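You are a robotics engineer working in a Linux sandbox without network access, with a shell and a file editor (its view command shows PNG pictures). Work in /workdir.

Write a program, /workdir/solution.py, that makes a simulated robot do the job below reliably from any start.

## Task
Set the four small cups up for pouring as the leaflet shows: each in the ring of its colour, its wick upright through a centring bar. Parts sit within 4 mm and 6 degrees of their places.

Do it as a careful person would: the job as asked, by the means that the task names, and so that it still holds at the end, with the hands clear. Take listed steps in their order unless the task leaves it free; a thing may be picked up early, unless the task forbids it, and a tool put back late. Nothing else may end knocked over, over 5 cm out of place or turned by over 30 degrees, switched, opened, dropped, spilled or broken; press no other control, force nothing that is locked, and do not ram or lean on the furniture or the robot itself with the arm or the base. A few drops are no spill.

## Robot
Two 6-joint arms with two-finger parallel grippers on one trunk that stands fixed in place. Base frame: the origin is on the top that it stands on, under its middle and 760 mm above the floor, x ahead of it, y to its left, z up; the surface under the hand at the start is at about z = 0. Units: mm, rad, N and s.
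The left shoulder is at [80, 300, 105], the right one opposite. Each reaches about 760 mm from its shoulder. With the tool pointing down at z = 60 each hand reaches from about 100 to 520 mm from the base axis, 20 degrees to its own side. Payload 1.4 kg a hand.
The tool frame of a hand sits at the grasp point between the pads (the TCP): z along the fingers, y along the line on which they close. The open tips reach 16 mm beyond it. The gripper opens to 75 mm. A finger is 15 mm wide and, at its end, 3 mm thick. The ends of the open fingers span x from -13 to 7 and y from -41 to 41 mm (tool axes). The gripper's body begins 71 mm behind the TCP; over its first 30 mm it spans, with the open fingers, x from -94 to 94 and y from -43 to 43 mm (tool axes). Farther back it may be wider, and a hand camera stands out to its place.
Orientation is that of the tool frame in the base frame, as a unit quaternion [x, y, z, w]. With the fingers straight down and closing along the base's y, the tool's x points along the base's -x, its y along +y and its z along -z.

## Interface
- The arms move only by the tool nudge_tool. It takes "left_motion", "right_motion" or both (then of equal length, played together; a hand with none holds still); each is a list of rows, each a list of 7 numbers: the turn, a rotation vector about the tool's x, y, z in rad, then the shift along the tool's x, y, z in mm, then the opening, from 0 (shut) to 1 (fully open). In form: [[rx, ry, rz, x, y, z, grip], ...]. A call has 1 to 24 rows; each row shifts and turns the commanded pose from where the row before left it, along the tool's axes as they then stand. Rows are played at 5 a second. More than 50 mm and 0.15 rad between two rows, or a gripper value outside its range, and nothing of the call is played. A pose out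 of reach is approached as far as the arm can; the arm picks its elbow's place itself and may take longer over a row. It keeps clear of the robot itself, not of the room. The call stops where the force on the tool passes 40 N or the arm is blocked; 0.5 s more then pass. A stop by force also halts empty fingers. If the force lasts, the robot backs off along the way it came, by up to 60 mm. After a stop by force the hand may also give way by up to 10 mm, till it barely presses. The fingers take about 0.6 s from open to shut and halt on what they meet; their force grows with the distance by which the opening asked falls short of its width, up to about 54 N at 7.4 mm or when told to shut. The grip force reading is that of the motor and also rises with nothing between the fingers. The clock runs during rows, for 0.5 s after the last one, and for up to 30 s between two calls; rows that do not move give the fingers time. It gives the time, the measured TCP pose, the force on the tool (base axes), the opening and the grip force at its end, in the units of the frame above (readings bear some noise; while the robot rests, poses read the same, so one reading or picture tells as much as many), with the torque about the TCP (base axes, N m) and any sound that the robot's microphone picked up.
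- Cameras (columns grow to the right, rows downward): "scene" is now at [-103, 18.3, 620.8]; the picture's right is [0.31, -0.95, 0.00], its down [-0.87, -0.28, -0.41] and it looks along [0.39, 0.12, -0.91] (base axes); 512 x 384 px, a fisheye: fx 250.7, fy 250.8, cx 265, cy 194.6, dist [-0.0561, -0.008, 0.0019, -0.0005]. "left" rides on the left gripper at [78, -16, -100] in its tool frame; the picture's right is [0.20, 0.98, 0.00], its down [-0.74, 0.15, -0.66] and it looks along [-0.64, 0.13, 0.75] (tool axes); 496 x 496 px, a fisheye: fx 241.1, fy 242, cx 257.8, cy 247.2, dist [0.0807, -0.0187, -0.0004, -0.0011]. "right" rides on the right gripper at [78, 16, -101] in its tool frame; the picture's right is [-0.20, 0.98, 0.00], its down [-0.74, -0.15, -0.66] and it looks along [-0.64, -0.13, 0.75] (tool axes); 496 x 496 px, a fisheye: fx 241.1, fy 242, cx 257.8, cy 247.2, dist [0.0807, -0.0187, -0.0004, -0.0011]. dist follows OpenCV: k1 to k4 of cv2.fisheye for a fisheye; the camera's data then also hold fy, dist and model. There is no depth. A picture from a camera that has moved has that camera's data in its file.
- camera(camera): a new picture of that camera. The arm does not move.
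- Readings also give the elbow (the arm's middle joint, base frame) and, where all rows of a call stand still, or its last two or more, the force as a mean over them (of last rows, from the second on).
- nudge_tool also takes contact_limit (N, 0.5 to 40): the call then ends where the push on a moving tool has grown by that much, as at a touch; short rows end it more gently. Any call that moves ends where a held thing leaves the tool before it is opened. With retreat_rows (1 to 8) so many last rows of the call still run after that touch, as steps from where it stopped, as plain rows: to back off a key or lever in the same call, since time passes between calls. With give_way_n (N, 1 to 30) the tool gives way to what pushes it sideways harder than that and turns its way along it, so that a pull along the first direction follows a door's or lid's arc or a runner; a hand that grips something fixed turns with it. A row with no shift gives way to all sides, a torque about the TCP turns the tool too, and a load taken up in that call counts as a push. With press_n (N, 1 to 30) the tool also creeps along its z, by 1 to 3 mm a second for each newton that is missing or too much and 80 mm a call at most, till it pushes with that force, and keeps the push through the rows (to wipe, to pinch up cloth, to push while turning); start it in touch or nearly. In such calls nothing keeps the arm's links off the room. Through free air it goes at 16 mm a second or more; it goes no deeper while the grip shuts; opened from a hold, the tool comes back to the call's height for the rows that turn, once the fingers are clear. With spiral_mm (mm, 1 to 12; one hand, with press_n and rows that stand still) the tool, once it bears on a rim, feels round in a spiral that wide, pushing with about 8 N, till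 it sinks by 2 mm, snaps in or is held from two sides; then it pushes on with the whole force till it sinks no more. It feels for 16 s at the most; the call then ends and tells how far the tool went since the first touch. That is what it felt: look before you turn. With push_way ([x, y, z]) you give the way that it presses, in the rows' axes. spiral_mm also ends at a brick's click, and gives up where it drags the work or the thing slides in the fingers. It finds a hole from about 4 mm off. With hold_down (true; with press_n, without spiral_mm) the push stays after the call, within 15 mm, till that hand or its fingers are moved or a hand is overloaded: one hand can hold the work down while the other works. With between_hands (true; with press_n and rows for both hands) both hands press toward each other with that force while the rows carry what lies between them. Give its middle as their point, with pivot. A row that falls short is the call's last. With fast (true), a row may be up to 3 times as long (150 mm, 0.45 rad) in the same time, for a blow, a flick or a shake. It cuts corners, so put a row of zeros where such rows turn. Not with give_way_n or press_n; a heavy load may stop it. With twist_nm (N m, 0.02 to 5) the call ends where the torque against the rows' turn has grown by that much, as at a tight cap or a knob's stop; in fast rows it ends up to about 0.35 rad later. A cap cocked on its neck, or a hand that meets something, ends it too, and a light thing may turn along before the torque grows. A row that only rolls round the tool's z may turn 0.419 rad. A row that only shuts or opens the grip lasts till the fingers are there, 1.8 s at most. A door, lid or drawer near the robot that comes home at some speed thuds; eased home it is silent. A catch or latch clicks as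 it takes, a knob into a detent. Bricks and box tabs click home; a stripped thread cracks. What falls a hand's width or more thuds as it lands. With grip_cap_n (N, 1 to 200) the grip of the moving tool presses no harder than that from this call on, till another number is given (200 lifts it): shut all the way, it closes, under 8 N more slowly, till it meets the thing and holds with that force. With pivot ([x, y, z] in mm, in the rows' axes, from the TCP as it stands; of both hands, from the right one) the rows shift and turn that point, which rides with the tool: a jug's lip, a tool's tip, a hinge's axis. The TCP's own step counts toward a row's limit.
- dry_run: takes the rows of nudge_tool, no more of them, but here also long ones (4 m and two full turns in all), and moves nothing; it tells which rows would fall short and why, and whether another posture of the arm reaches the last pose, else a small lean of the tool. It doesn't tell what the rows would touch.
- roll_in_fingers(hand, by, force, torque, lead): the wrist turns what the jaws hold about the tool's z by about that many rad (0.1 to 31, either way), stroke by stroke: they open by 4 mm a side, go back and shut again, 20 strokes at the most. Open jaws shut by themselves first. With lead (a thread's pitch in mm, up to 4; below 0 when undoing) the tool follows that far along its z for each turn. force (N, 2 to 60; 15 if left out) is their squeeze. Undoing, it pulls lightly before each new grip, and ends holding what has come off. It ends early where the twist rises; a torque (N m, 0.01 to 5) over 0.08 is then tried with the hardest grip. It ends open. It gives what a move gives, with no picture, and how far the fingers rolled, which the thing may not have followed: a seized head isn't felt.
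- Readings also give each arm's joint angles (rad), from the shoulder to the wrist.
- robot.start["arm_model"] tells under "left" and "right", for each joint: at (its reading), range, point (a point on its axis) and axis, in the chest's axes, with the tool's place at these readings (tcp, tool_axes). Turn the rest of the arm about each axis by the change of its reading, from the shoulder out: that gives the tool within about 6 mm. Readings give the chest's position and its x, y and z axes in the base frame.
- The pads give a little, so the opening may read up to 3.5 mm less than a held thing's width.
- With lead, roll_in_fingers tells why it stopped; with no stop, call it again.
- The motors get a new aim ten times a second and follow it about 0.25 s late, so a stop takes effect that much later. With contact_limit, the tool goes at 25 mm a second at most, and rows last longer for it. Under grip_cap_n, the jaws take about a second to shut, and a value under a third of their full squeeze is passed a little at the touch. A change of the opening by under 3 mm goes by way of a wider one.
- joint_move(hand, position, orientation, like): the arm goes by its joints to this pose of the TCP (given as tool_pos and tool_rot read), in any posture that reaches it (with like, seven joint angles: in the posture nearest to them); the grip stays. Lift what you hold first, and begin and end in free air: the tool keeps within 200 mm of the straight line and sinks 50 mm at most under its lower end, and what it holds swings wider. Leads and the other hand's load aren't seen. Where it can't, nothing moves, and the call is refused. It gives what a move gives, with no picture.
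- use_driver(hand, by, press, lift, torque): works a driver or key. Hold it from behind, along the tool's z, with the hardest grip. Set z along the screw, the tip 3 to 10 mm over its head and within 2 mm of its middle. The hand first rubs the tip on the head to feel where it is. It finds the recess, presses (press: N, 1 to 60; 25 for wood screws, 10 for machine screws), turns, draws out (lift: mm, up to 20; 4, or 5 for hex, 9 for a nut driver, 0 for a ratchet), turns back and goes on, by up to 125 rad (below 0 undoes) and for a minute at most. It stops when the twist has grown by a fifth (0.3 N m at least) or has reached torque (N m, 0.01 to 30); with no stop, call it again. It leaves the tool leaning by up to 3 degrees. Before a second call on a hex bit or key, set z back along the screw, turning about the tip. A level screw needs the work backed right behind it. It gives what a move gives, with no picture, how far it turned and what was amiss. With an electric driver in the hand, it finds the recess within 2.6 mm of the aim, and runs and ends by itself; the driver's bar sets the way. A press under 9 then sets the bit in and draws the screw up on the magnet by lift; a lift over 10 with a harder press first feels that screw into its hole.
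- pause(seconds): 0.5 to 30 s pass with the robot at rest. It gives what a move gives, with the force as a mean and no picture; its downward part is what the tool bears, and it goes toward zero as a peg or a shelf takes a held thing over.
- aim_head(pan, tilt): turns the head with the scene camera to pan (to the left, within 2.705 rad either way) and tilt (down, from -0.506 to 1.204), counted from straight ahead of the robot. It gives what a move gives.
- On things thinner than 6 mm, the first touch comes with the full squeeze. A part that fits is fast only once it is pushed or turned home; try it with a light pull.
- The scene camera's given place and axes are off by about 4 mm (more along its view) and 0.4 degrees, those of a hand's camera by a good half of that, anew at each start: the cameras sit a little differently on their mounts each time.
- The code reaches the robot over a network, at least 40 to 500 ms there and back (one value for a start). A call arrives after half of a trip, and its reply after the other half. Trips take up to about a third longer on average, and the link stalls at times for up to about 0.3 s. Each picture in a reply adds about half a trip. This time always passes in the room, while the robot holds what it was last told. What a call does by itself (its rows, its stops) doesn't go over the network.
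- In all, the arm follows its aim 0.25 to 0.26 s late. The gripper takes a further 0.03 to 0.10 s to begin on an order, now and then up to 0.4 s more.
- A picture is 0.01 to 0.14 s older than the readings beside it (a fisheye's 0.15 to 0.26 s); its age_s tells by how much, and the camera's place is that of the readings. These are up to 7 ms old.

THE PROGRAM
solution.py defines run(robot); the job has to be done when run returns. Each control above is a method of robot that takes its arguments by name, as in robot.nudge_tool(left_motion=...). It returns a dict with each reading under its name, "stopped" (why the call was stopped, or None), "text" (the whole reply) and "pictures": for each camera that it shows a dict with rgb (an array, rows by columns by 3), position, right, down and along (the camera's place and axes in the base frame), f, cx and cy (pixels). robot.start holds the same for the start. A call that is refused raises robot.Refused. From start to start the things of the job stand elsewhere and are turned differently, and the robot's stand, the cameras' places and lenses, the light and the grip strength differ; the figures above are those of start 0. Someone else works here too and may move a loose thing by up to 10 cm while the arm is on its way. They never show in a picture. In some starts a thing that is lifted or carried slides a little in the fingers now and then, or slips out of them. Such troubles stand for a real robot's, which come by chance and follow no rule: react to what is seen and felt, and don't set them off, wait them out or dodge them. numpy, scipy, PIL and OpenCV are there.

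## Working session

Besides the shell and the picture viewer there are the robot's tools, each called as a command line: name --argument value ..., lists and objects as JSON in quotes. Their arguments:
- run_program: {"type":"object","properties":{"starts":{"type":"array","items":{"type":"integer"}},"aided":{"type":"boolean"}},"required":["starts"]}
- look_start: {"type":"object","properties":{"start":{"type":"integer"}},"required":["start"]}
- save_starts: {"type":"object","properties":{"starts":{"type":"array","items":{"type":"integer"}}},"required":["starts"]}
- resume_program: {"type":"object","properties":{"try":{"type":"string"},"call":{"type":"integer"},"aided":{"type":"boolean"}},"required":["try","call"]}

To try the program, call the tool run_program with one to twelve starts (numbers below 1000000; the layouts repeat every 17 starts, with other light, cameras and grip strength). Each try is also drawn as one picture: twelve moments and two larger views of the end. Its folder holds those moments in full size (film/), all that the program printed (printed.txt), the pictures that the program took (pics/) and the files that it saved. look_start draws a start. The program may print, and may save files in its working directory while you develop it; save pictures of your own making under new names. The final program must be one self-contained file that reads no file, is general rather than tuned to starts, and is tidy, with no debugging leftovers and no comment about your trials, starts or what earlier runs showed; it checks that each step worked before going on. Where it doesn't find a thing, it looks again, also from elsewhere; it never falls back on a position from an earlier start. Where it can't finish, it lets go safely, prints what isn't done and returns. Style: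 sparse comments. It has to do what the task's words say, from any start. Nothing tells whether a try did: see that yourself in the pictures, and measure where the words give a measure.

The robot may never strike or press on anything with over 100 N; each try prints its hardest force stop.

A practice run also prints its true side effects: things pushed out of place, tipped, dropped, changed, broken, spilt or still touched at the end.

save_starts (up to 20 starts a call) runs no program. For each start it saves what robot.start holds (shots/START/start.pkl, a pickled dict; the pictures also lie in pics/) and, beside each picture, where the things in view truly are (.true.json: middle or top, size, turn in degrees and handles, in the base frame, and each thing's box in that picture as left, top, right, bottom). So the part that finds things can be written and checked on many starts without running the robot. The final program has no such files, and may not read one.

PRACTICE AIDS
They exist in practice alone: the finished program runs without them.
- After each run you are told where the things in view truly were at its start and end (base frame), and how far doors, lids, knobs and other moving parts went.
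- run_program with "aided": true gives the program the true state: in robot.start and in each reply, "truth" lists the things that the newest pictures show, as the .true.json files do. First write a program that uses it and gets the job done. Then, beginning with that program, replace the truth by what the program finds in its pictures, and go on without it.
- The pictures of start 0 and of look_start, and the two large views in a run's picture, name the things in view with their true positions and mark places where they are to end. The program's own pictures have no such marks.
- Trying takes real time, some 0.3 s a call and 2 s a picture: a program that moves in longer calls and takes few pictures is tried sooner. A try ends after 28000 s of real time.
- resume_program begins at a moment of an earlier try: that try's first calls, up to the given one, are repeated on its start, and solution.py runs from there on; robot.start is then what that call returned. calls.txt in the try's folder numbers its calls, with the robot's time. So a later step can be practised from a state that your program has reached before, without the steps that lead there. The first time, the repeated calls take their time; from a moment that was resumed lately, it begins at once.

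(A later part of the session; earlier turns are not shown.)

```bash
cd /workdir; cat src/f_world.py src/g_plan.py
```

```text
# ---------------------------------------------------------------- what is where

AHEAD = np.array([250.0, 0, 0])


class World:
    """The things of the job, where they were last seen, and the search for them in pictures."""

    def __init__(self, bases):
        self.rng = np.random.default_rng(0)
        self.bases = np.array(bases)
        self.jig, self.boards = Jig(), []
        self.cups, self.wicks, self.bars = [Cup(c) for c in RINGS], [Wick() for _ in RINGS], [Bar() for _ in RINGS]
        self.stages = self.cups, self.wicks, self.bars
        self.loose = self.cups + self.wicks + self.bars
        self.clutter = self.depth = np.zeros(CELLS, np.float32)
        self.held = None
        # The table's height as the hand last saw it; the arms' remaining errors make it vary from place to place.
        self.floor = 0.0

    def known(self, *besides):
        return [thing for thing in (self.jig, *self.boards, *self.loose)
                if thing.T is not None and thing is not self.held and thing not in besides]

    def seated(self, ring):
        return [thing for thing in self.loose if thing.ring == ring]

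    def place(self, thing, ring):
        return self.jig.T @ shift(self.jig.rings[ring] + thing.place)

    def off_place(self, thing, ring):
        return np.linalg.norm(thing.centre - apply(self.place(thing, ring), thing.middle))

    def on_jig(self, thing):
        return (np.abs(apply(inv(self.jig.T), thing.centre)[:2]) < JIG_HALF).all()

    def in_cup(self, thing):
        return thing in self.wicks and any(cup.ring and self.off_place(thing, cup.ring) < CUP_MOUTH for cup in self.cups)

    def move_jig(self, T):
        for thing in self.known(self.jig, *self.boards):
            if self.on_jig(thing):
                thing.T = T @ inv(self.jig.T) @ thing.T
        self.jig.T = T

    def map_clutter(self, view):
        self.clutter = clutter_in(view, self.known())
        self.depth = CELL * cv2.distanceTransform(np.uint8(self.clutter > 0), cv2.DIST_L2, 3)

    def settler(self, thing):
        """A function that lowers or lifts poses of a thing until it touches what is below."""
        parts = []
        if thing in self.loose:
            parts = [apply(slab.T, slab.hull * [0.97, 0.97, 1]) for slab in (*self.boards, self.jig)]
            parts += [apply(self.jig.T, at + circle(16) * (POCKET_R + 2) - POCKET * Z) for at in self.jig.rings.values()]
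            for cup in self.cups:
                if cup.ring and cup is not thing:
                    parts += [cup.outline, apply(cup.T, circle(16) * (CUP_MOUTH - 4) + CUP_FLOOR * Z)]
        ground = raster(parts, self.floor)

        def settle(T):
            P = apply(T, thing.hull)
            return shift((lookup(ground, P) - P[..., 2]).max(-1)[..., None] * Z) @ T
        return settle

    def toward(self, thing, view):
        """A view without what stands between the camera and a thing."""
        far = np.linalg.norm(thing.centre - view.eye) if thing in self.loose else np.inf
        others = [other for other in self.known(thing) if other.sure and other.outline[:, 2].max() > thing.outline[:, 2].min() + 3]
        around = [other for other in others if np.linalg.norm((other.centre - thing.centre)[:2]) < 20 and far < np.inf]
        view = view.without([other.outline for other in others
                             if other not in around and np.linalg.norm(other.centre - view.eye) < far])
        view.holes = [(apply(self.jig.T, at), POCKET_R + 1) for at in self.jig.rings.values()] * (thing in self.cups)
        if thing in self.wicks:
            view = view.without([apply(other.T, P) for other in around if other in self.cups for P in Cup.bead], 1)
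            view.holes = [(apply(other.T, CUP_H * Z), CUP_MOUTH - 1) for other in around if other in self.cups]
            view.holes += [(apply(other.T, BAR_H * Z), 5) for other in around if other in self.bars]
        if thing in self.cups:
            view = view.without([other.outline for other in around if other in self.bars])
        return view

    def refine(self, thing, views, T):
        """The edge fit of a resting thing, tried again level if it is nearly so."""
        fit = fit_one(thing, views, T, np.array([8, 8, 2.5, 4, 4, 6]))
        ups = thing.rests[:, 2, :3] if isinstance(thing, Bar) else thing.rests[:1, 2, :3]
        up = ups[np.argmin(angle(ups, fit.T[2, :3]))]
        tilt = angle(up, fit.T[2, :3])
        if tilt > 14:
            return fit
        level = about(apply(fit.T, thing.middle), align(spin(fit.T, up), Z)) @ fit.T
        drop, ray = (self.settler(thing)(level) - level)[2, 3], level[:3, 3] - views[-1].eye
        settled = shift(ray * drop / ray[2]) @ level
        if isinstance(thing, Wick) and abs(drop) < 16:
            return fit_one(thing, views, settled, np.array([6, 6, 0.3, 1.2, 1.2, 5]), reaches=(4, 3, 2, 2))
        for T in [settled] * bool(abs(drop) < 5) + [level]:
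            other = fit_one(thing, views, T, np.array([6, 6, 1.5, 0.5, 0.5, 5]), reaches=(4, 3, 2, 2))
            if other.support > fit.support - (0.08 if tilt < 4.5 else 0.05):
                return other
        return other if tilt < 4.5 else fit

    def plausible(self, P):
        """Whether loose things can be at these points: within reach, and neither on the robot nor deep in clutter."""
        reach = np.linalg.norm(P[..., None, :] - self.bases, axis=-1).min(-1)
        return (reach < 580) & (reach > 55) & (np.linalg.norm(P[..., :2], axis=-1) > 55) & (lookup(self.depth, P) < 60)

    def chances(self, thing, P):
        """How likely a thing is at points: near where it was last seen, or on the board for its kind."""
        board = self.boards[0 if thing in self.cups else -1].centre if self.boards else AHEAD
        last = board if thing.T is None else thing.centre
        return sum(share * np.exp(-np.linalg.norm(P - at, axis=-1) / 100) for share, at in ((1, last), (0.2, board)))

    def candidates(self, thing, view, near, radius):
        """Distinct poses at which a thing may lie, with their scores, best first."""
        settle = self.settler(thing)
        T = propose(thing, view, near, radius, self.rng, settle, 12000)
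        if thing in self.loose:
            T = T[self.plausible(apply(T, thing.middle))]
        if not len(T):
            return []
        T, scores = climb(thing, [view], T, thing.spread, self.rng, settle)
        centres, found = apply(T, thing.middle), []
        for i in range(len(T)):
            if all(np.linalg.norm(centres[i] - centres[j]) > 12 or abs(T[i, :3, 2] @ T[j, :3, 2]) < 0.9 for j in found):
                found.append(i)
        return [(T[i], scores[i]) for i in found]

    def search(self, thing, view, near, radius, leeway=0.0):
        """Looks for a loose thing round a point, leaving out those that are accounted for."""
        others = [other for other in self.known(thing) if other.sure or other is self.jig and not thing.tries]
        view = view.without([other.outline for other in others
                             if type(other) is type(thing) or not (other.ring or other in self.wicks)])
        view.holes = [(apply(cup.T, CUP_H * Z), CUP_MOUTH - 3) for cup in self.cups if cup.ring and thing in self.wicks]
        guesses = self.candidates(thing, view, near, radius)
        if thing.T is not None:
            guesses.append((thing.T, thing.score(view, thing.T[None])[0]))
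        guesses = [(T, score) for T, score in guesses if score > thing.least_score * (1 - 2 * leeway)]
        best, thing.sure = -leeway, False
        for T, score in sorted(guesses, key=lambda guess: thing.doubt(view, guess[0]) - guess[1])[:6]:
            fit = self.refine(thing, [view], T)
            merit = fit.support + 0.6 * score - thing.doubt(view, fit.T) - thing.least_merit
            if (merit > best and fit.support > thing.least_support + 0.04 and fit.seen > 0.5
                    and self.plausible(apply(fit.T, thing.middle))):
                best, thing.T, thing.sure, thing.vague = merit, fit.T, True, merit < 0.1
        return thing.sure

    def nudged(self, thing, views, T):
        """The best coarse pose of a thing that lies as at T, up to a finger's width away."""
        x = self.rng.normal(size=(1500, 6)) * [7, 7, 2, 0.5, 0.5, 3]
        x[::3, 3:5] *= 30 if self.on_jig(thing) else 1
        tries = about(T[:3, 3], pose(np.radians(x[:, 3:]), x[:, :3])) @ T
        return climb(thing, views, tries, np.array([2, 2, 0.5, 1, 1, 2]), self.rng, keep=10, rounds=5)[0][0]

    def track(self, thing, *views, leeway=0.0):
        """Updates a thing that lies about where it was; says whether it does."""
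        views = [self.toward(thing, view) for view in views]
        fit, other = (self.refine(thing, views, T) for T in (thing.T, self.nudged(thing, views, thing.T)))
        if other.support > fit.support + 0.04:
            fit = other
        good = fit.support > thing.least_support - leeway and fit.seen > 0.45
        if good:
            thing.T = fit.T
        return good

    def level(self, view, point):
        """Takes the table's height at a point from the nearest board."""
        for board in sorted(self.boards, key=lambda board: np.linalg.norm(board.centre - point))[:1]:
            fit = fit_one(board, [self.toward(board, view)], board.T, np.array([8, 8, 3, 1, 1, 2]),
                          reaches=(16, 12, 8, 6, 4, 3, 2, 2))
            if fit.support > 0.45 and fit.seen > 0.2:
                height = apply(fit.T, np.clip(apply(inv(fit.T), point), -200, 200) * [1, 1, 0])[2]
                self.floor = np.clip(height - BOARD_TOP, -12, 12)
                board.T = shift(fit.T[:3, 3]) @ turn(Z, heading(fit.T[:3, 0]))
        for board in self.boards:
            board.T[2, 3] = self.floor + BOARD_TOP

    def track_jig(self, view):
        """Fits the jig with the cups that sit in it, and searches for it if it has been moved."""
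        def attempt(T):
            sights = [(self.jig, np.eye(4), self.toward(self.jig, view))]
            sights += [(cup, inv(self.jig.T) @ self.place(cup, cup.ring), self.toward(cup, view)) for cup in self.cups if cup.ring]
            fit = fit_edges(sights, T, np.array([3, 3, 1.5, 0.4, 0.4, 1]))
            return fit.T if fit.support > 0.4 and fit.seen > 0.1 else None

        before = self.jig.T
        T = attempt(before)
        if T is None:
            for guess, _ in self.candidates(self.jig, view, before[:3, 3], 160)[:2]:
                self.move_jig(guess)
                T = attempt(guess) if T is None else T
        self.move_jig(before if T is None else T)
        return T is not None

    def shows(self, view, thing):
        upper = thing.outline[thing.outline[:, 2] >= thing.centre[2]]
        return np.linalg.norm(thing.centre - view.eye) < 350 and self.toward(thing, view).probe("pale", upper)[1].mean() > 0.5

    def judge(self, thing, ring, views):
        """Whether views show a thing in its place in a ring, and a bar with the wick through it."""
        if self.off_place(thing, ring) > 3:
            thing.T = self.place(thing, ring)
        views = [view for view in views if self.shows(view, thing)][-thing.sides - 1:]
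        if len(views) < thing.sides:
            return False
        thing.sure = self.track(thing, *views, leeway=0.07)
        miss = inv(self.place(thing, ring)) @ thing.T
        turned = thing in self.bars and abs(miss[1, 0]) > np.sin(np.radians(4.5))
        placed = thing.sure and self.off_place(thing, ring) < (5 if thing in self.cups else 3.2) and angle(miss[:3, 2], Z) < 4.5
        thing.ring = ring if placed and not turned else None
        if not thing.ring or thing not in self.bars:
            return bool(thing.ring)
        wick = min(self.wicks, key=lambda wick: self.off_place(wick, ring))
        T = shift((thing.centre - wick.centre) * [1, 1, 0]) @ wick.T
        stub = fit_one(Stub(), [self.toward(wick, view) for view in views], T, np.ones(6), reaches=(3, 2, 2))
        wick.ring = ring if stub.support > 0.35 else None
        return bool(wick.ring)

    def refresh(self, view, *besides):
        """Updates the things off the jig that a view shows from close by."""
        for thing in self.known(*besides):
            if (thing.sure and not self.on_jig(thing) and np.linalg.norm(thing.centre - view.eye) < 350
                    and view.probe("pale", thing.outline)[1].mean() > 0.3):
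                self.track(thing, view)
# ---------------------------------------------------------------- planning

Plan = namedtuple("Plan", "cost arm tool outcome final")
STAY_PRICE = 3.0


def apart(A, B):
    """How far two poses differ, in mm at the hand's size."""
    return np.linalg.norm((A - B)[..., :3, :] * [60, 60, 60, 1], axis=(-1, -2))


class Planner:
    """Chooses arms and grasps that take a thing to its place, if need be by way of stays on the boards."""

    def __init__(self, world, arms, thing, ring):
        self.world, self.arms, self.thing, self.ring = world, arms, thing, ring
        self.stays = self.floor = None

    def room(self, arm, ring=None):
        besides = self.thing, *[other for other in self.world.seated(ring) if ring and isinstance(self.thing, Bar)]
        return room_for(arm, self.world, besides)

    def rate(self, arm, poses, grasps, releasing, ring=None):
        """Tool poses and their costs by pose, turn and grasp."""
        tools = (poses[:, None] @ self.thing.turns)[:, :, None] @ grasps
        hover = self.thing.hover if ring else 30
        opening, slant = (self.thing.parting, 60) if releasing else (self.thing.opening, 21)
        return tools, self.room(arm, ring).rate(arm, tools, opening, min(hover, 45), slant)

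    def finishing(self, arm, grasps):
        if self.ring is None:
            return np.full(len(grasps), np.inf)
        return self.rate(arm, self.world.place(self.thing, self.ring)[None], grasps, True, self.ring)[1].min((0, 1))

    def work_out_stays(self):
        """Poses to let go at, the resting poses they lead to, the cost from there on, and that of getting there."""
        thing, settle = self.thing, self.world.settler(self.thing)
        room, self.floor = self.room(self.arms[0]), self.world.floor
        spots = np.vstack([apply(board.T, grid([-52, 0, 52], [-81, -27, 27, 81], [0])) for board in self.world.boards])
        spots = [spot for spot in spots if (lookup(room.far, spot + grid(*[np.linspace(-36, 36, 7)] * 2, [0])) < room.low).all()]
        if not spots:
            raise Setback("no room on the boards")
        poses = shift(spots)[:, None, None] @ np.array(thing.stays) @ shift(-thing.middle)
        releases, outcomes = np.swapaxes(settle(poses.reshape(-1, 2, 4, 4)), 0, 1)
        releases[:, 2, 3] += 5 * (angle(releases[:, :3, 2], outcomes[:, :3, 2]) > 1)
        leave, take = (np.array([self.rate(arm, T, thing.grasps, releasing)[1].min(1) for arm in self.arms])
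                       for T, releasing in ((releases, True), (outcomes, False)))
        onward = np.array([self.finishing(arm, thing.grasps) for arm in self.arms])
        for _ in range(3):
            values = STAY_PRICE + (take + thing.prices + (onward[:, None] if self.ring else 0)).min((0, 2))
            onward = np.minimum(onward, (leave + values[:, None]).min(1))
        self.stays = releases, outcomes, values, onward

    def pick(self, like=None):
        """The best grasp of the thing as it lies, with a liking for that of an earlier plan and none for failed ones."""
        thing, plans = self.thing, []
        T = thing.squared(thing.T)
        grounding = shift(np.clip((self.world.settler(thing)(T) - T)[2, 3], -10, 10) * Z)
        for (k, arm), skew in product(enumerate(self.arms), thing.skews):
            tools, costs = self.rate(arm, (grounding @ T)[None], thing.grasps @ turn(Z, skew), False)
            tools = inv(grounding) @ tools
            costs = costs + thing.prices + abs(skew) / 10 + (self.stays[3][k] if self.stays else self.finishing(arm, thing.grasps))
            for tried in thing.tries:
                costs += 2 * ramp(-apart(tools, tried), -40, -10)
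            if like:
                costs += (arm is not like.arm) + np.minimum(np.linalg.norm(tools[..., :3, :3] - like.tool[:3, :3], axis=(-1, -2)) * 2, 1)
            best = np.unravel_index(np.argmin(costs), costs.shape)
            plans.append(Plan(costs[best], arm, tools[best], tools[best] @ inv(thing.grasps[best[2]]), False))
        plan = min(plans, key=lambda plan: plan.cost)
        if plan.cost > STAY_PRICE + 2 and not self.stays:
            self.work_out_stays()
            return self.pick(like)
        return plan

    def put(self, arm, seat, like=None):
        """The best tool pose to let go at, for a thing that sits in the fingers at seat."""
        options = [(self.world.place(self.thing, self.ring)[None],) * 2 + (np.zeros(1), self.ring)] if self.ring else []
        if self.stays:
            options.append((*shift((self.world.floor - self.floor) * Z) @ np.array(self.stays[:2]), self.stays[2], None))
        plan = Plan(np.inf, arm, None, None, False)
        for releases, outcomes, values, ring in options:
            tools, costs = self.rate(arm, releases, inv(seat)[None], True, ring)
            costs = costs + values[:, None, None]
            if like:
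                costs += np.minimum(np.linalg.norm((tools - like.tool)[..., :3, :] * [2, 2, 2, 0.02], axis=(-1, -2)), 1.5)
            best = np.unravel_index(np.argmin(costs), costs.shape)
            if costs[best] < plan.cost:
                plan = Plan(costs[best], arm, tools[best], outcomes[best[0]], bool(ring))
        if plan.cost > STAY_PRICE + 2 and not self.stays:
            self.work_out_stays()
            return self.put(arm, seat, like)
        return plan


def room_for(arm, world, besides=()):
    """The room as one arm finds it: the things, the mast, both arms' bases and the other arm."""
    parts = [thing.outline for thing in world.known(*besides)] + arm.other.outline(arm.other.home)
    parts += [circle(16) * 28 + 110 * Z, circle(16) * 50 + 14 * Z]
    for base in world.bases:
        parts += [base + circle(16) * 38 + [8, 0, 140], base + box((-38, -102, 0), (38, 102, 8), 300)]
    return Room(parts, world.floor, world.clutter)
```

```bash
cd /workdir; sed -n 1,240p src/h_job.py
```

```text
# ---------------------------------------------------------------- the job

HIGH, CRUISE = 50, 110
MOST_STEPS, MOST_SETBACKS = 70, 20


class Job:
    def __init__(self, robot):
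        self.robot = robot
        self.arms = left, right = [Arm(robot, hand) for hand in HANDS]
        left.other, right.other = right, left
        self.world = World([arm.chain.base for arm in self.arms])
        self.head_error = np.eye(4)
        self.busy = left
        self.planner = self.seat = self.taken = None
        self.snags = self.setbacks = 0
        self.doubted = set()

    # ------------------------------------------------------------ moving

    def travel(self, arm, target, height=0, opening=None):
        """Takes the hand up, across and down to a height above a tool pose, as low as is safe."""
        if arm is not self.busy:
            self.park()
            self.busy = arm
        held = self.world.held
        down = arm.ascent(target, np.r_[np.linspace(0, height, 6), height + np.arange(10, 240, 10)])
        if not len(down):
            raise Setback(f"out of the {arm.hand} arm's reach")
        down = down[min(5, len(down) - 1):]
        now, goal = arm.tool, arm.chain.forward(down[0])
        if apart(shift((now - goal)[2, 3] * Z) @ goal, now) < 25:
            return arm.move((arm.line(goal), 18), opening=opening)
        up = np.vstack([arm.joints, arm.ascent(now, np.arange(10, 240, 10))])
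        room = room_for(arm, self.world)
        points = np.vstack(hand_parts(arm.hand, opening or arm.width))[::2]
        if held:
            points = np.vstack([points, apply(self.seat, held.hull)])
        t, levels = np.linspace(0, 1, 25)[:, None], np.arange(min(now[2, 3], goal[2, 3], 280), 290, 10)

        def route(level, tuck, bow):
            i, j = (int(np.clip((level - T[2, 3]) / 10, 0, len(q) - 1)) for T, q in ((now, up), (goal, down)))
            across = up[i] + t * (down[j] - up[i])
            across += np.sin(np.pi * t) * (tuck * (arm.home - across) * (np.arange(6) > 0) + bow)
            T = arm.chain.forward(across)
            P = apply(T, points)
            lack = (np.maximum(lookup(room.far, P) + 16, 0 if held else CRUISE) - P[..., 2]).max()
            clash = (lookup(room.near, P) - P[..., 2]).max() > 0 or arm.solve(T[2:-2])[1].min() < -0.06
            detour = (i + j) / 10 + 2 * tuck + 3 * np.linalg.norm(bow)
            return clash, detour + 0.3 * np.clip(lack, 0, 60) + 100 * room.intrusion(P).mean(), i, j, across

        routes = [route(level, tuck, np.zeros(6)) for level in levels for tuck in (0, 0.4, 0.8)]
        if all(clash or cost > 12 for clash, cost, *_ in routes):
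            rng = self.world.rng
            routes += [route(rng.choice(levels), rng.random(), bow) for bow in rng.normal(size=(150, 6)) * 0.35]
        clash, _, i, j, across = min(routes, key=lambda route: route[:2])
        if clash:
            arm.dare()
            raise Setback(f"no free way for the {arm.hand} arm")
        arm.move((up[1:i + 1], 25), (across, 30 if held else 42), (down[:j][::-1], 22), opening=opening)

    def visit(self, arm, q):
        """Takes a hand toward a viewpoint; if it does not get there, it can still look from where it is."""
        with suppress(Setback):
            self.travel(arm, arm.chain.forward(q), opening=FULL)

    def park(self):
        home = self.busy.chain.forward(self.busy.home)
        if apart(self.busy.tool, home) > 40:
            self.travel(self.busy, home, opening=FULL)

    def withdraw(self, arm, height, more=0):
        """Draws the hand off what is between the fingers, then lifts it some more."""
        T = arm.tool
        off = arm.rise(T, np.linspace(0, height, 7)[1:], way_up(T))
        if len(off):
            further = arm.ascent(arm.chain.forward(off[-1]), np.arange(10, more + 1, 10)) if more else []
            arm.move((off, 11), (further, 22))

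    def approach(self, plan, lift, look, replan, opening=None):
        """Hovers high and then low over a planned pose, planning anew after each look, until the plan is steady."""
        height = HIGH
        for count in range(7):
            if plan.cost == np.inf:
                break
            self.travel(plan.arm, plan.tool, lift(plan) + height, opening)
            look(plan)
            before, plan = plan, replan(plan)
            change = apart(plan.tool, before.tool) if plan.cost < np.inf and plan.arm is before.arm else np.inf
            if change < max(8, 3 * count + 3) and not height:
                return plan
            height = 0 if change < 25 else HIGH
        raise Setback("the hand finds no way in")

    # ------------------------------------------------------------ looking

    def overview(self):
        picture = self.robot.camera(camera="scene")["pictures"]["scene"]
        T = from_axes([picture[axis] for axis in ("right", "down", "along")], picture["position"])
        return View(picture, self.head_error @ T).without([P for arm in self.arms for P in arm.outline(arm.joints)])

    def viewpoints(self, arm, targets, farthest, past=(55, 0, 16), slant=55):
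        """Joint angles of safe poses from which the hand's camera sees the targets, past a point of the tool."""
        rng, count = self.world.rng, len(targets)
        yaw, pitch, roll = rng.uniform([-70, -5, -60], [70, 60, 60], (count, 3)).T
        sight = arm.mount[:3, 3] + rng.uniform(210, farthest, (count, 1)) * unit(past - arm.mount[:3, 3])
        tools = tool_pose(targets, heading(targets - arm.chain.base) + yaw, pitch, roll) @ shift(-sight)
        q, margin = arm.solve(tools)
        q, tools = q[margin > 0.1], tools[margin > 0.1]
        room, P = room_for(arm, self.world), apply(tools, np.vstack(hand_parts(arm.hand, FULL))[::2])
        safe = (P[..., 2] > np.maximum(lookup(room.far, P) + 30, CRUISE + 15)).all(1) & (room.intrusion(P) == 0)
        safe &= angle(spin(tools, sight[0] - arm.mount[:3, 3]), -Z) < slant
        return q[safe & (np.linalg.norm((tools[:, :3, 3] - arm.chain.base)[:, :2], axis=1) > 190)]

    def survey(self):
        """Finds the jig, the boards, the cups and the clutter from above."""
        world = self.world
        for arm in self.arms:
            for _ in range(3):
                with suppress(Setback):
                    arm.move((arm.ascent(arm.tool, np.linspace(10, 90, 9)), 20), (arm.home, 42))
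                    break
        for pan, tilt in ((0, 1.0), (0.35, 1.15), (-0.35, 0.9)):
            self.robot.aim_head(pan=pan, tilt=tilt)
            view = self.overview()
            for T, score in world.candidates(world.jig, view, AHEAD, 450)[:1]:
                if score > 0.3:
                    world.jig.T = fit_one(world.jig, [view], T, np.array([8, 8, 0.5, 0.2, 0.2, 4])).T
            if world.jig.T is not None:
                break
        else:
            raise Setback("the jig is nowhere to be seen")
        for board in (Board(), Board()):
            rest = view.without([thing.outline for thing in world.known()])
            for T, score in world.candidates(board, rest, AHEAD, 520)[:1]:
                board.T = fit_one(board, [rest], T, np.array([8, 8, 0.01, 0.01, 0.01, 3])).T
                world.boards += [board] * bool(score > 0.25)
        world.map_clutter(view)
        for cup in world.cups:
            world.search(cup, view, AHEAD, 700)
        world.boards.sort(key=lambda board: sum(np.linalg.norm(board.centre - cup.centre) for cup in world.cups if cup.sure))
        world.map_clutter(view)
        return view

    def calibrate(self):
        """Shows the jig to each hand's camera in unlike postures, and from that corrects the arms' readings."""
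        world, shots = self.world, []
        for arm in self.arms:
            options = self.viewpoints(arm, np.tile(world.jig.centre, (2500, 1)), 400)
            if not len(options):
                raise Setback(f"the {arm.hand} hand has no view of the jig")
            chosen = [options[np.argmin(np.abs(options - np.median(options, 0)).sum(1))]]
            views, shots = [], shots + [[]]
            while len(shots[-1]) < 7 and len(views) < 12:
                self.visit(arm, chosen[-1])
                whole, view = arm.look()
                views.append(whole.seen_from(MOUNTS[arm.hand]))
                x = world.rng.normal(size=(3000, 6)) * [22, 22, 10, 2, 2, 4]
                T = about(world.jig.centre, pose(np.radians(x[:, 3:]), x[:, :3])) @ world.jig.T
                T = climb(world.jig, [view], T, np.array([5, 5, 5, 2, 2, 2]), world.rng, keep=20)[0][0]
                fit = fit_one(world.jig, [view], T, np.array([30, 30, 30, 10, 10, 10]))
                if fit.support > 0.45 and fit.seen > 0.45:
                    shots[-1].append((arm.reading, arm.command, inv(view.T) @ fit.T, whitening(fit, view.eye)))
                unlike = np.linalg.norm((options[:, None] - chosen) * [1, 1.3, 1.3, 1.3, 1, 0.5], axis=-1)
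                chosen.append(options[np.argmax(unlike.min(1))])
            if len(shots[-1]) < 3:
                raise Setback(f"the {arm.hand} hand's camera does not find the jig")
            fit = fit_one(Fingers(), views, np.eye(4), np.array([2, 2, 2, 0.01, 0.01, 0.01]), reaches=(10, 10, 8, 6, 4, 3, 2, 2))
            if fit.support > 0.4:
                arm.mount = inv(fit.T) @ arm.mount
        self.head_error = calibrate(self.arms, shots, world.jig.T) @ inv(world.jig.T)
        for thing in world.known():
            thing.T = self.head_error @ thing.T

    def explore(self, wanted, looks=10):
        """Looks for things with the hands' cameras, each time where most is left to be seen."""
        world = self.world
        points = grid(np.arange(-20, 561, 40), np.arange(-680, 681, 40), [20])
        unseen = 1 - 0.9 * (lookup(world.clutter, points) > 100)
        leeway = 0.0
        for _ in range(looks):
            missing = [thing for thing in wanted if not thing.sure]
            if not missing:
                return
            interest = unseen * sum(world.chances(thing, points) for thing in missing)
            options = []
            for arm in self.arms:
                for q in self.viewpoints(arm, world.rng.choice(points, 700, p=interest / interest.sum()), 320):
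                    c = apply(inv(arm.chain.forward(q)), points) - arm.mount[:3, 3]
                    sight = (ramp(-np.linalg.norm(c, axis=1), -480, -270) * (np.abs(c[:, 1]) < 0.9 * c[:, 2])
                             * (np.abs(c[:, 0] + 0.17 * c[:, 2]) < 0.3 * c[:, 2]))
                    options.append((sight @ interest * (1 if arm is self.busy else 0.8), arm, q, sight))
            _, arm, q, sight = max(options, key=lambda option: option[0])
            unseen = unseen * (1 - 0.9 * sight)
            self.visit(arm, q)
            view = self.busy.look()[1]
            world.level(view, view.on_level(view.middle, 0))
            world.refresh(view)
            absent = set()
            for thing in missing:
                if thing.seed not in absent and not world.search(thing, view, view.eye, 450, leeway):
                    absent.add(thing.seed)
            if not any(thing.sure for thing in missing):
                leeway = min(leeway + 0.05, 0.2)

    def go_round(self, thing, eyes):
        """Takes a hand to where its camera sees a thing on the jig freely, and from a new side."""
        target, options = thing.centre * [1, 1, 0] + (thing.outline[:, 2].max() - 12) * Z, []
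        for arm in self.arms:
            q = self.viewpoints(arm, np.tile(target, (2500, 1)), 300, (45 if thing.slant < 50 else 5, 0, 16), 70)
            ways = apply(arm.chain.forward(q), arm.mount[:3, 3]) - target
            P = target + unit(ways)[:, None] * np.arange(45, 200, 8)[:, None]
            costs = (np.abs(angle(ways, Z) - thing.slant) / 7 + np.linalg.norm(ways, axis=1) / 100 + 1.2 * (arm is not self.busy)
                     + 3 * (lookup(room_for(arm, self.world).near, P) > P[..., 2]).any(1))
            for age, eye in enumerate(eyes[::-1]):
                costs += 3 * 0.5 ** age * np.cos(np.radians(heading(ways) - heading(eye - target))) ** 2
            options += [(cost, arm, joints) for cost, joints in zip(costs, q)]
        if options:
            self.visit(*min(options, key=lambda option: option[0])[1:])

    def confirm(self, rings, here=True):
        """Looks from side after side until things are seen in their rings; says whether all are."""
        world, views, eyes = self.world, [], []
        for _ in range(2 + len(rings) * next(iter(rings)).sides):
            if eyes or not here:
                self.go_round(next(iter(rings)), eyes)
            view, before = self.busy.look()[1], world.jig.T
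            eyes.append(view.eye)
            if world.track_jig(view):
                views = [old.seen_from(world.jig.T @ inv(before) @ old.T) for old in views[-3:]] + [view]
                rings = {thing: ring for thing, ring in rings.items() if not world.judge(thing, ring, views)}
            if not rings:
                return True
        return False

    def find(self, thing, view):
        """Updates a thing from a close view, searching round about if it is not where it was."""
        world = self.world
        if world.on_jig(thing):
            world.track_jig(view)
```

```bash
cd /workdir; sed -n 241,470p src/h_job.py; cat dev/wrap.py
```

```text
        else:
            world.level(view, thing.centre)
        if world.in_cup(thing) or not thing.vague and world.track(thing, view):
            return
        if not world.search(thing, view, thing.centre, 140, 0.15):
            raise Setback(f"the {thing.name} is not where it was")

    def feel(self, arm, whole):
        """Updates how the held thing sits in the fingers; says whether the picture shows that plainly."""
        world, thing = self.world, self.world.held
        if not arm.holds:
            raise Setback(f"the {thing.name} has left the fingers")
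        view = whole.seen_from(arm.mount).without(hand_parts(arm.hand, arm.width)[:4], 1)
        if thing in world.cups:
            view = view.narrowed(np.clip((arm.width + 3) / (2 * CUP_MOUTH), 0.7, 1))
        slack = np.array([2, 0.5, 2, 1.5, 3, 1.5])
        fits = [fit_one(thing, [view], T, slack, pivot=8 * Z) for T in (self.seat, *shift(thing.shifts) @ self.taken)]
        fit = max(fits, key=lambda fit: fit.support)
        if fit.support < thing.least_support + 0.15:
            x = world.rng.normal(size=(3000, 6)) * [6, 0.4, 6, 1.5, 22, 1.5]
            T = about(8 * Z, pose(np.radians(x[:, 3:]), x[:, :3])) @ self.taken
            T = [*climb(thing, [view], T, np.array([2, 0.1, 2, 0.5, 4, 0.5]), world.rng, keep=12, rounds=6)[0][::4]]
            for guess in turn(Y, np.arange(-48, 49, 12)) @ self.taken:
                T.append(fit_one(thing, [view], guess, slack * [3, 2, 3, 2, 3, 2], pivot=8 * Z, reaches=(24, 18, 13, 9)).T)
            slid = max((fit_one(thing, [view], guess, slack, pivot=8 * Z) for guess in T), key=lambda fit: fit.support)
            if slid.support > max(fit.support + 0.15, thing.least_support):
                fit, self.taken = slid, slid.T
        if fit.support > 0.7 * thing.least_support:
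            self.seat = fit.T
        return fit.support > thing.least_support

    # ------------------------------------------------------------ handling

    def fetch(self, planner, plan):
        """Takes a thing and lifts it."""
        world, thing = self.world, planner.thing

        def lift(plan):
            return max(thing.outline[:, 2].max() - plan.tool[2, 3] + 26, 28)

        def look(plan):
            view = plan.arm.look()[1]
            self.find(thing, view)
            world.refresh(view, thing)

        plan = self.approach(plan, lift, look, planner.pick, FULL)
        arm, way = plan.arm, way_up(plan.tool)
        over = arm.chain.forward(arm.rise(plan.tool, np.linspace(0, lift(plan), 6), way)[-1])
        arm.move((arm.line(over), 10), opening=thing.opening)
        arm.aim(over, 8 * Z, 1.5)
        arm.move((arm.rise(plan.tool, np.linspace(0, lift(plan), 6), way)[::-1], 9))
        arm.aim(plan.tool, 8 * Z, 1.3)
        self.doubted |= {ring for ring in RINGS if world.off_place(thing, ring) < 50}
        thing.ring, thing.vague = None, False
        arm.grip(*[0] * 7, grip_cap_n=thing.force)
        if not arm.holds:
            arm.grip(thing.opening)
            thing.sure = False
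            raise Setback(f"the fingers missed the {thing.name}")
        self.seat = self.taken = shift(-apply(inv(arm.tool) @ plan.tool, 8 * Z)[1] * Y) @ inv(arm.tool) @ plan.outcome
        world.held, self.planner, self.snags = thing, planner, 0
        self.withdraw(arm, lift(plan) if thing.outline[:, 2].min() < world.floor + BOARD_TOP + 6 else 30)

    def lower(self, plan, top, bottom, aside=0):
        """Aims the held thing from a height over its planned pose and takes it down; returns the tool's aim there."""
        arm, foot, heights = plan.arm, self.seat[:3, 3], np.linspace(bottom, top, 9)
        path = arm.rise(plan.tool, heights, Z if plan.final else way_up(plan.tool), foot, aside * ramp(heights, 0, 16)[:, None])
        if not len(path):
            raise Setback(f"out of the {arm.hand} arm's reach")
        arm.aim(arm.chain.forward(path[-1]), foot, 1.0)
        arm.move((path[::-1], 7))
        target = arm.chain.forward(path[0])
        if np.linalg.norm(arm.miss(target, foot) * [1, 1, 0.6]) > 7:
            raise Setback(f"the {self.world.held.name} has met something on its way down")
        return target

    def deliver(self):
        """Takes the held thing to its ring or to a stay, lets go and checks how it ended."""
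        world, arm, planner, thing = self.world, self.busy, self.planner, self.world.held

        def lift(plan):
            return thing.hover if plan.final else 28

        def look(plan):
            whole, view = arm.look()
            plain = self.feel(arm, whole)
            view = view.without([apply(arm.tool @ self.seat, thing.hull)], 3)
            if not plan.final:
                world.level(view, plan.outcome[:3, 3])
            elif not world.track_jig(view):
                raise Setback("the jig is not where it was")
            world.refresh(view)
            return plain

        self.feel(arm, arm.look()[0])
        plan = self.approach(planner.put(arm, self.seat), lift, look, lambda like: planner.put(arm, self.seat, like))
        if plan.final and thing in world.bars:
            # A bar is threaded on the wick, looked at again just over the rim, and not shifted once it lies on that.
            wick = min(world.wicks, key=lambda wick: world.off_place(wick, planner.ring))
            self.lower(plan, thing.hover, 8, (apply(wick.T, WICK_H * Z) - plan.outcome[:3, 3]) * [1, 1, 0])
            plain, before, plan = look(plan), plan, planner.put(arm, self.seat, plan)
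            if not (plain and plan.final and apart(plan.tool, before.tool) < 12):
                raise Setback("the bar has not slid onto the wick")
            self.lower(plan, 7, -1)
        else:
            arm.aim(self.lower(plan, lift(plan), 0), self.seat[:3, 3], 1.2)
        arm.release(thing.parting)
        thing.T, world.held = plan.outcome, None
        self.withdraw(arm, max(thing.outline[:, 2].max() - arm.tool[2, 3] + 26, 28), 30)
        arm.grip(FULL)
        for each in self.arms:
            each.caution = CAUTION
        if not plan.final:
            self.find(thing, arm.look()[1])
        elif not self.confirm({thing: planner.ring}):
            self.doubted.add(planner.ring)

    def recover(self):
        """Frees the busy hand after a setback. What it can't deliver it takes to a stay, or else sets down."""
        world, arm, thing = self.world, self.busy, self.world.held
        if thing:
            thing.T, self.snags = arm.tool @ self.seat, self.snags + 1
            if self.snags == 2:
                self.planner = Planner(world, self.arms, thing, None)
            if arm.holds and self.snags < 4:
                return self.withdraw(arm, 30)
            drop = shift((world.settler(thing)(thing.T) - thing.T)[2, 3] * Z)
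            if arm.holds and drop[2, 3] < -2:
                with suppress(Setback):
                    arm.move((arm.line(drop @ arm.tool), 8))
            thing.T, thing.sure, world.held = drop @ thing.T, False, None
            arm.release(thing.opening)
        self.withdraw(arm, 40)

    # ------------------------------------------------------------ order of work

    def next_moves(self):
        """The things to move next with their rings, best first; no ring means: out of the way."""
        world = self.world
        for k, stage in enumerate(world.stages):
            free = [thing for thing in stage if not thing.ring]
            rings = [ring for ring in RINGS if not any(thing.ring == ring for thing in stage)]
            if not rings:
                continue
            self.explore(free)
            free, moves = [thing for thing in free if thing.sure], []
            for ring in rings:
                at = apply(world.jig.T, world.jig.rings[ring])
                blocking = {thing for thing in world.known() if thing.sure and (
                    any(thing in later for later in world.stages[k + 1:]) if thing.ring == ring else
                    not thing.ring and np.linalg.norm((thing.outline - at)[:, :2], axis=1).min() < CUP_MOUTH)}
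                far = np.linalg.norm(at - np.mean([thing.centre for thing in free] or [at], 0))
                moves += [((len(thing.tries) // 3, not blocking, -far, np.linalg.norm(thing.centre - at)), thing, ring)
                          for thing in free if blocking <= {thing} and getattr(thing, "colour", ring) == ring]
                moves += [((len(thing.tries) // 3, 2, -thing.centre[2], 0), thing, None)
                          for thing in blocking & set(world.bars) or blocking]
            if not moves:
                raise Setback("not found: " + ", ".join(thing.name for thing in stage if not thing.sure))
            return [move[1:] for move in sorted(moves, key=lambda move: move[0])]
        return []

    def step(self):
        """Does the next move, or checks the finished work; says whether more is to be done."""
        world = self.world
        if not world.held:
            moves = self.next_moves()
            if not moves:
                return not self.confirm({thing: thing.ring for thing in world.bars + world.cups}, False)
            for thing, ring in moves:
                if ring and world.off_place(thing, ring) < 25:
                    if self.confirm({thing: ring}, False) or not thing.sure:
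                        return True
                    ring = None if thing in world.bars else ring
                elif ring in self.doubted and world.seated(ring):
                    self.doubted.remove(ring)
                    self.confirm({other: ring for other in world.seated(ring)[::-1]}, False)
                    return True
                planner = Planner(world, self.arms, thing, ring)
                plan = planner.pick()
                if plan.cost < np.inf:
                    break
            else:
                moves[0][0].sure = False
                for arm in self.arms:
                    arm.dare()
                raise Setback("no way to take the " + moves[0][0].name)
            try:
                self.fetch(planner, plan)
            finally:
                thing.tries += (plan.tool,)
        self.deliver()
        return True

    def work(self):
        view = self.survey()
        self.calibrate()
        self.explore(self.world.loose)
        self.world.map_clutter(view.seen_from(self.head_error @ view.T))
        for count in range(MOST_STEPS + 4):
            if not self.world.held and (count >= MOST_STEPS or self.setbacks > MOST_SETBACKS):
                return
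            try:
                if not self.step():
                    return
            except Setback as setback:
                print(setback)
                self.setbacks += 1
                with suppress(Setback):
                    self.recover()

    def clear_hands(self):
        for _ in range(3):
            with suppress(Setback):
                return self.park()


def run(robot):
    job = Job(robot)
    try:
        job.work()
    except Setback as setback:
        print(setback)
    job.clear_hands()
    undone = [thing.name for thing in job.world.loose if not thing.ring]
    print("not in place: " + ", ".join(undone) if undone else "all cups, wicks and bars are in place")
# ================= development logging only
import pickle as _pk, time as _tm, traceback as _tb
CHEAT = False; MAXCALLS = 900
np.set_printoptions(precision=1, suppress=True, linewidth=200)
_L = dict(calls=[], looks=[], fits=[]); _S = dict(n=0, t=0, job=None, truth=None); _TR = []
_NAMES = {'small casting cup': Cup, 'short waxed wick': Wick, 'wick centring bar': Bar}
def _say(*a): _TR.append(f"[{_S['n']:3d} {_S['t']:5.0f}] " + ' '.join(map(str, a)))
def _strip(r):
    r = dict(r); r['pictures'] = {k: {a: b for a, b in p.items() if a != 'rgb'} for k, p in (r.get('pictures') or {}).items()}
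    return r
class _Spy:
    def __init__(s, robot): s.r = robot; s.start = robot.start; s.Refused = robot.Refused
    def __getattr__(s, name):
        f = getattr(s.r, name)
        def call(**k):
            if _S['n'] > MAXCALLS: raise RuntimeError('dev call limit')
            reply = f(**k); _S['n'] += 1; _S['t'] = reply.get('time_s', _S['t']) or 0
            if name == 'camera': _S['truth'] = reply.get('truth')
            _L['calls'].append((name, k, _strip(reply)))
            if reply.get('stopped'): _say('!! STOPPED', reply['stopped'])
            for line in reply.get('text', '').split('\n'):
                if any(w in line.lower() for w in ('sound', 'short', 'heard', 'thud')) and 'waxed' not in line: _say('!! TEXT', line[:200])
            return reply
        return call
def _tag(t):
    w = _S['job'].world
    return t.name if isinstance(t, (Cup, Jig)) else t.name + str([x for x in (w.wicks, w.bars, w.boards, [t]) if t in x][0].index(t))
def _vs(t, T=None):
    T = t.T if T is None else T
    if T is None: return ''
    c = apply(T, t.middle); s = f'at {c} tilt {angle(T[:3, 2], Z):.0f} yaw {heading(T[:3, 0]):.0f}'
    tr = [x for x in _S['truth'] or [] if _NAMES.get(x['name']) is type(t) or (isinstance(t, Jig) and x['name'] == 'pouring jig')]
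    if tr:
        x = min(tr, key=lambda x: np.linalg.norm(np.array(x['centre']) - c))
        s += f" | err {c - x['centre'] - (14 * Z if isinstance(t, Jig) else 0)} true tilt {x.get('tilt')} yaw {x.get('yaw')}"
    return s
def _snap():
    j = _S['job']; w = j.world
    return dict(floor=w.floor, jig=w.jig.T, boards=[b.T for b in w.boards], loose=[(t.T, t.sure, t.ring) for t in w.loose],
                held=w.loose.index(w.held) if w.held else None, seat=j.seat, taken=j.taken)
def _hook(cls, name, before=None, after=None):
    f = getattr(cls, name)
    def g(*a, **k):
        if before: before(*a, **k)
        r = f(*a, **k)
        if after: after(r, *a, **k)
        return r
    setattr(cls, name, g)
_fe = fit_edges
def fit_edges(*a, **k):
    r = _S['fit'] = _fe(*a, **k); _S.setdefault('all', []).append(r); return r
def _last(): f = _S.get('fit'); return f'sup {f.support:.2f} seen {f.seen:.2f}' if f else ''
def _desc(p):
    if p.cost == np.inf: return 'no plan'
    q, m = p.arm.solve(p.tool)
    return f"{p.arm.hand} c{p.cost:.1f} {p.tool[:3, 3]} lean {angle(p.tool[:3, 2], -Z):.0f} j6 {np.degrees(q[4]):.0f} j7 {np.degrees(q[5]):.0f} m{m:.2f} final={p.final}"
_search = World.search
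def _cheat(s, t, view, near, radius):
    if isinstance(t, Cup) or not _S['truth']: return _search(s, t, view, near, radius)
    for x in sorted([x for x in _S['truth'] if _NAMES.get(x['name']) is type(t)], key=lambda x: np.linalg.norm(x['centre'] - near)):
        c = np.array(x['centre'], float)
        if np.linalg.norm(c - view.eye) > 420 or any(o.sure and type(o) is type(t) and np.linalg.norm(o.centre - c) < 14 for o in s.known(t)): continue
        Ts = [shift(c) @ turn(Z, x['yaw']) @ turn(a, x['tilt']) @ shift(-t.middle) for a in ((X, -X, Y, -Y) if x['tilt'] > 2 else (X,))]
        t.T = Ts[0]; v = s.toward(t, view)
        f = max([s.refine(t, [v], s.nudged(t, [v], T)) for T in Ts], key=lambda f: f.support)
        t.T, t.sure = (f.T if np.linalg.norm(apply(f.T, t.middle) - c) < 14 else Ts[0]), True
        return True
    return False
if CHEAT: World.search = _cheat
_hook(Job, '__init__', after=lambda r, s, *a: _S.update(job=s))
_hook(Arm, 'look', after=lambda r, s: _L['looks'].append(dict(n=_S['n'], hand=s.hand, tool=s.tool, mount=s.mount, width=s.width, errors=s.errors, reading=s.reading, command=s.command, truth=_S['truth'], **_snap())))
_hook(Job, 'overview', after=lambda r, s: _L['looks'].append(dict(n=_S['n'], hand='scene', T=r.T, joints=[a.joints for a in s.arms], truth=_S['truth'], **_snap())))
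_hook(World, 'refine', after=lambda r, *a: _S.update(fit=max(r, _S.get('best') or r, key=lambda f: f.support), best=max(r, _S.get('best') or r, key=lambda f: f.support)))
_hook(World, 'track', before=lambda *a, **k: _S.update(best=None), after=lambda r, s, t, v, *a, **k: _say('   track', _tag(t), bool(r), _last(), _vs(t)))
_hook(World, 'search', after=lambda r, s, t, *a: _say('   search', _tag(t), r, _vs(t) if r else ''))
_hook(World, 'level', after=lambda r, s, *a: _say('   level', f'{s.floor:.1f}', _last()))
_hook(World, 'track_jig', after=lambda r, s, v: _say('   jig', r, _last(), _vs(s.jig)))
_hook(Job, 'feel', before=lambda *a: _S.update(all=[]), after=lambda r, s, arm, v: _say('   feel', 'sup', *[f'{f.support:.2f}' for f in _S['all']], f'w {arm.width:.1f} seat {s.seat[:3, 3]} z {s.seat[:3, 2] * 100}', _vs(s.world.held, arm.tool @ s.seat)))
_hook(Job, 'fetch', before=lambda s, pl, p: _say('FETCH', _tag(pl.thing), '->', pl.ring, _desc(p), _vs(pl.thing)))
_hook(Job, 'deliver', before=lambda s: _say('DELIVER'), after=lambda r, s: _say('  => ring', s.planner.thing.ring, 'in jig', apply(inv(s.world.jig.T), s.planner.thing.T[:3, 3])))
_hook(World, 'judge', after=lambda r, s, t, ring, v: _say('   judge', _tag(t), r, t.ring, len(v), 'in jig', apply(inv(s.place(t, ring)), t.centre) - t.middle, _last()))
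_hook(Job, 'approach', after=lambda p, *a: _say('  approached', _desc(p)))
_hook(Job, 'explore', before=lambda s, w, *a: _say('EXPLORE', [_tag(t) for t in w if not t.sure]) if not all(t.sure for t in w) else 0)
_hook(Job, 'recover', before=lambda s, *a: _say('RECOVER', _tb.format_exc().strip().split('\n')[-1]))
_hook(Job, 'calibrate', after=lambda r, s: _say('CALIBRATED', _vs(s.world.jig), '\n', *[a.errors * 1000 for a in s.arms]))
_hook(Arm, 'move', after=lambda r, s, *a, **k: _L.setdefault('moves', []).append((_S['n'], s.hand, s.command, s.reading, s.gains.copy(), s.motors_for(np.atleast_2d([l for l in a if len(l[0])][-1][0])[-1]) if any(len(l[0]) for l in a) else None, s.motors)))
_hook(Arm, 'aim', after=lambda r, s, T, p, *a, **k: _say('   aimed', s.miss(T, p)))
_hook(Arm, 'grip', after=lambda r, s, *a, **k: _say('   grip', round(a[0]), f'w {s.width:.1f}', 'f', _L['calls'][-1][2].get(s.hand + '_gripper_force')))
_run = run; _print = print
def print(*a): _say('PRINT', *a); _S['last'] = a
def run(robot):
    t0 = _tm.process_time()
    try: _run(_Spy(robot))
    except BaseException: _print(_tb.format_exc()[-(30 if _S['n'] > MAXCALLS else 900):])
    _print(*_S.get('last', ''))
    _say('END cpu', _tm.process_time() - t0)
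    _L['start'] = _strip(robot.start); _L['end'] = _snap(); _L['clutter'] = np.uint8(_S['job'].world.clutter / 15)
    _pk.dump(_L, open('log.pkl', 'wb')); open('trace.txt', 'w').write('\n'.join(_TR) + '\n')
```

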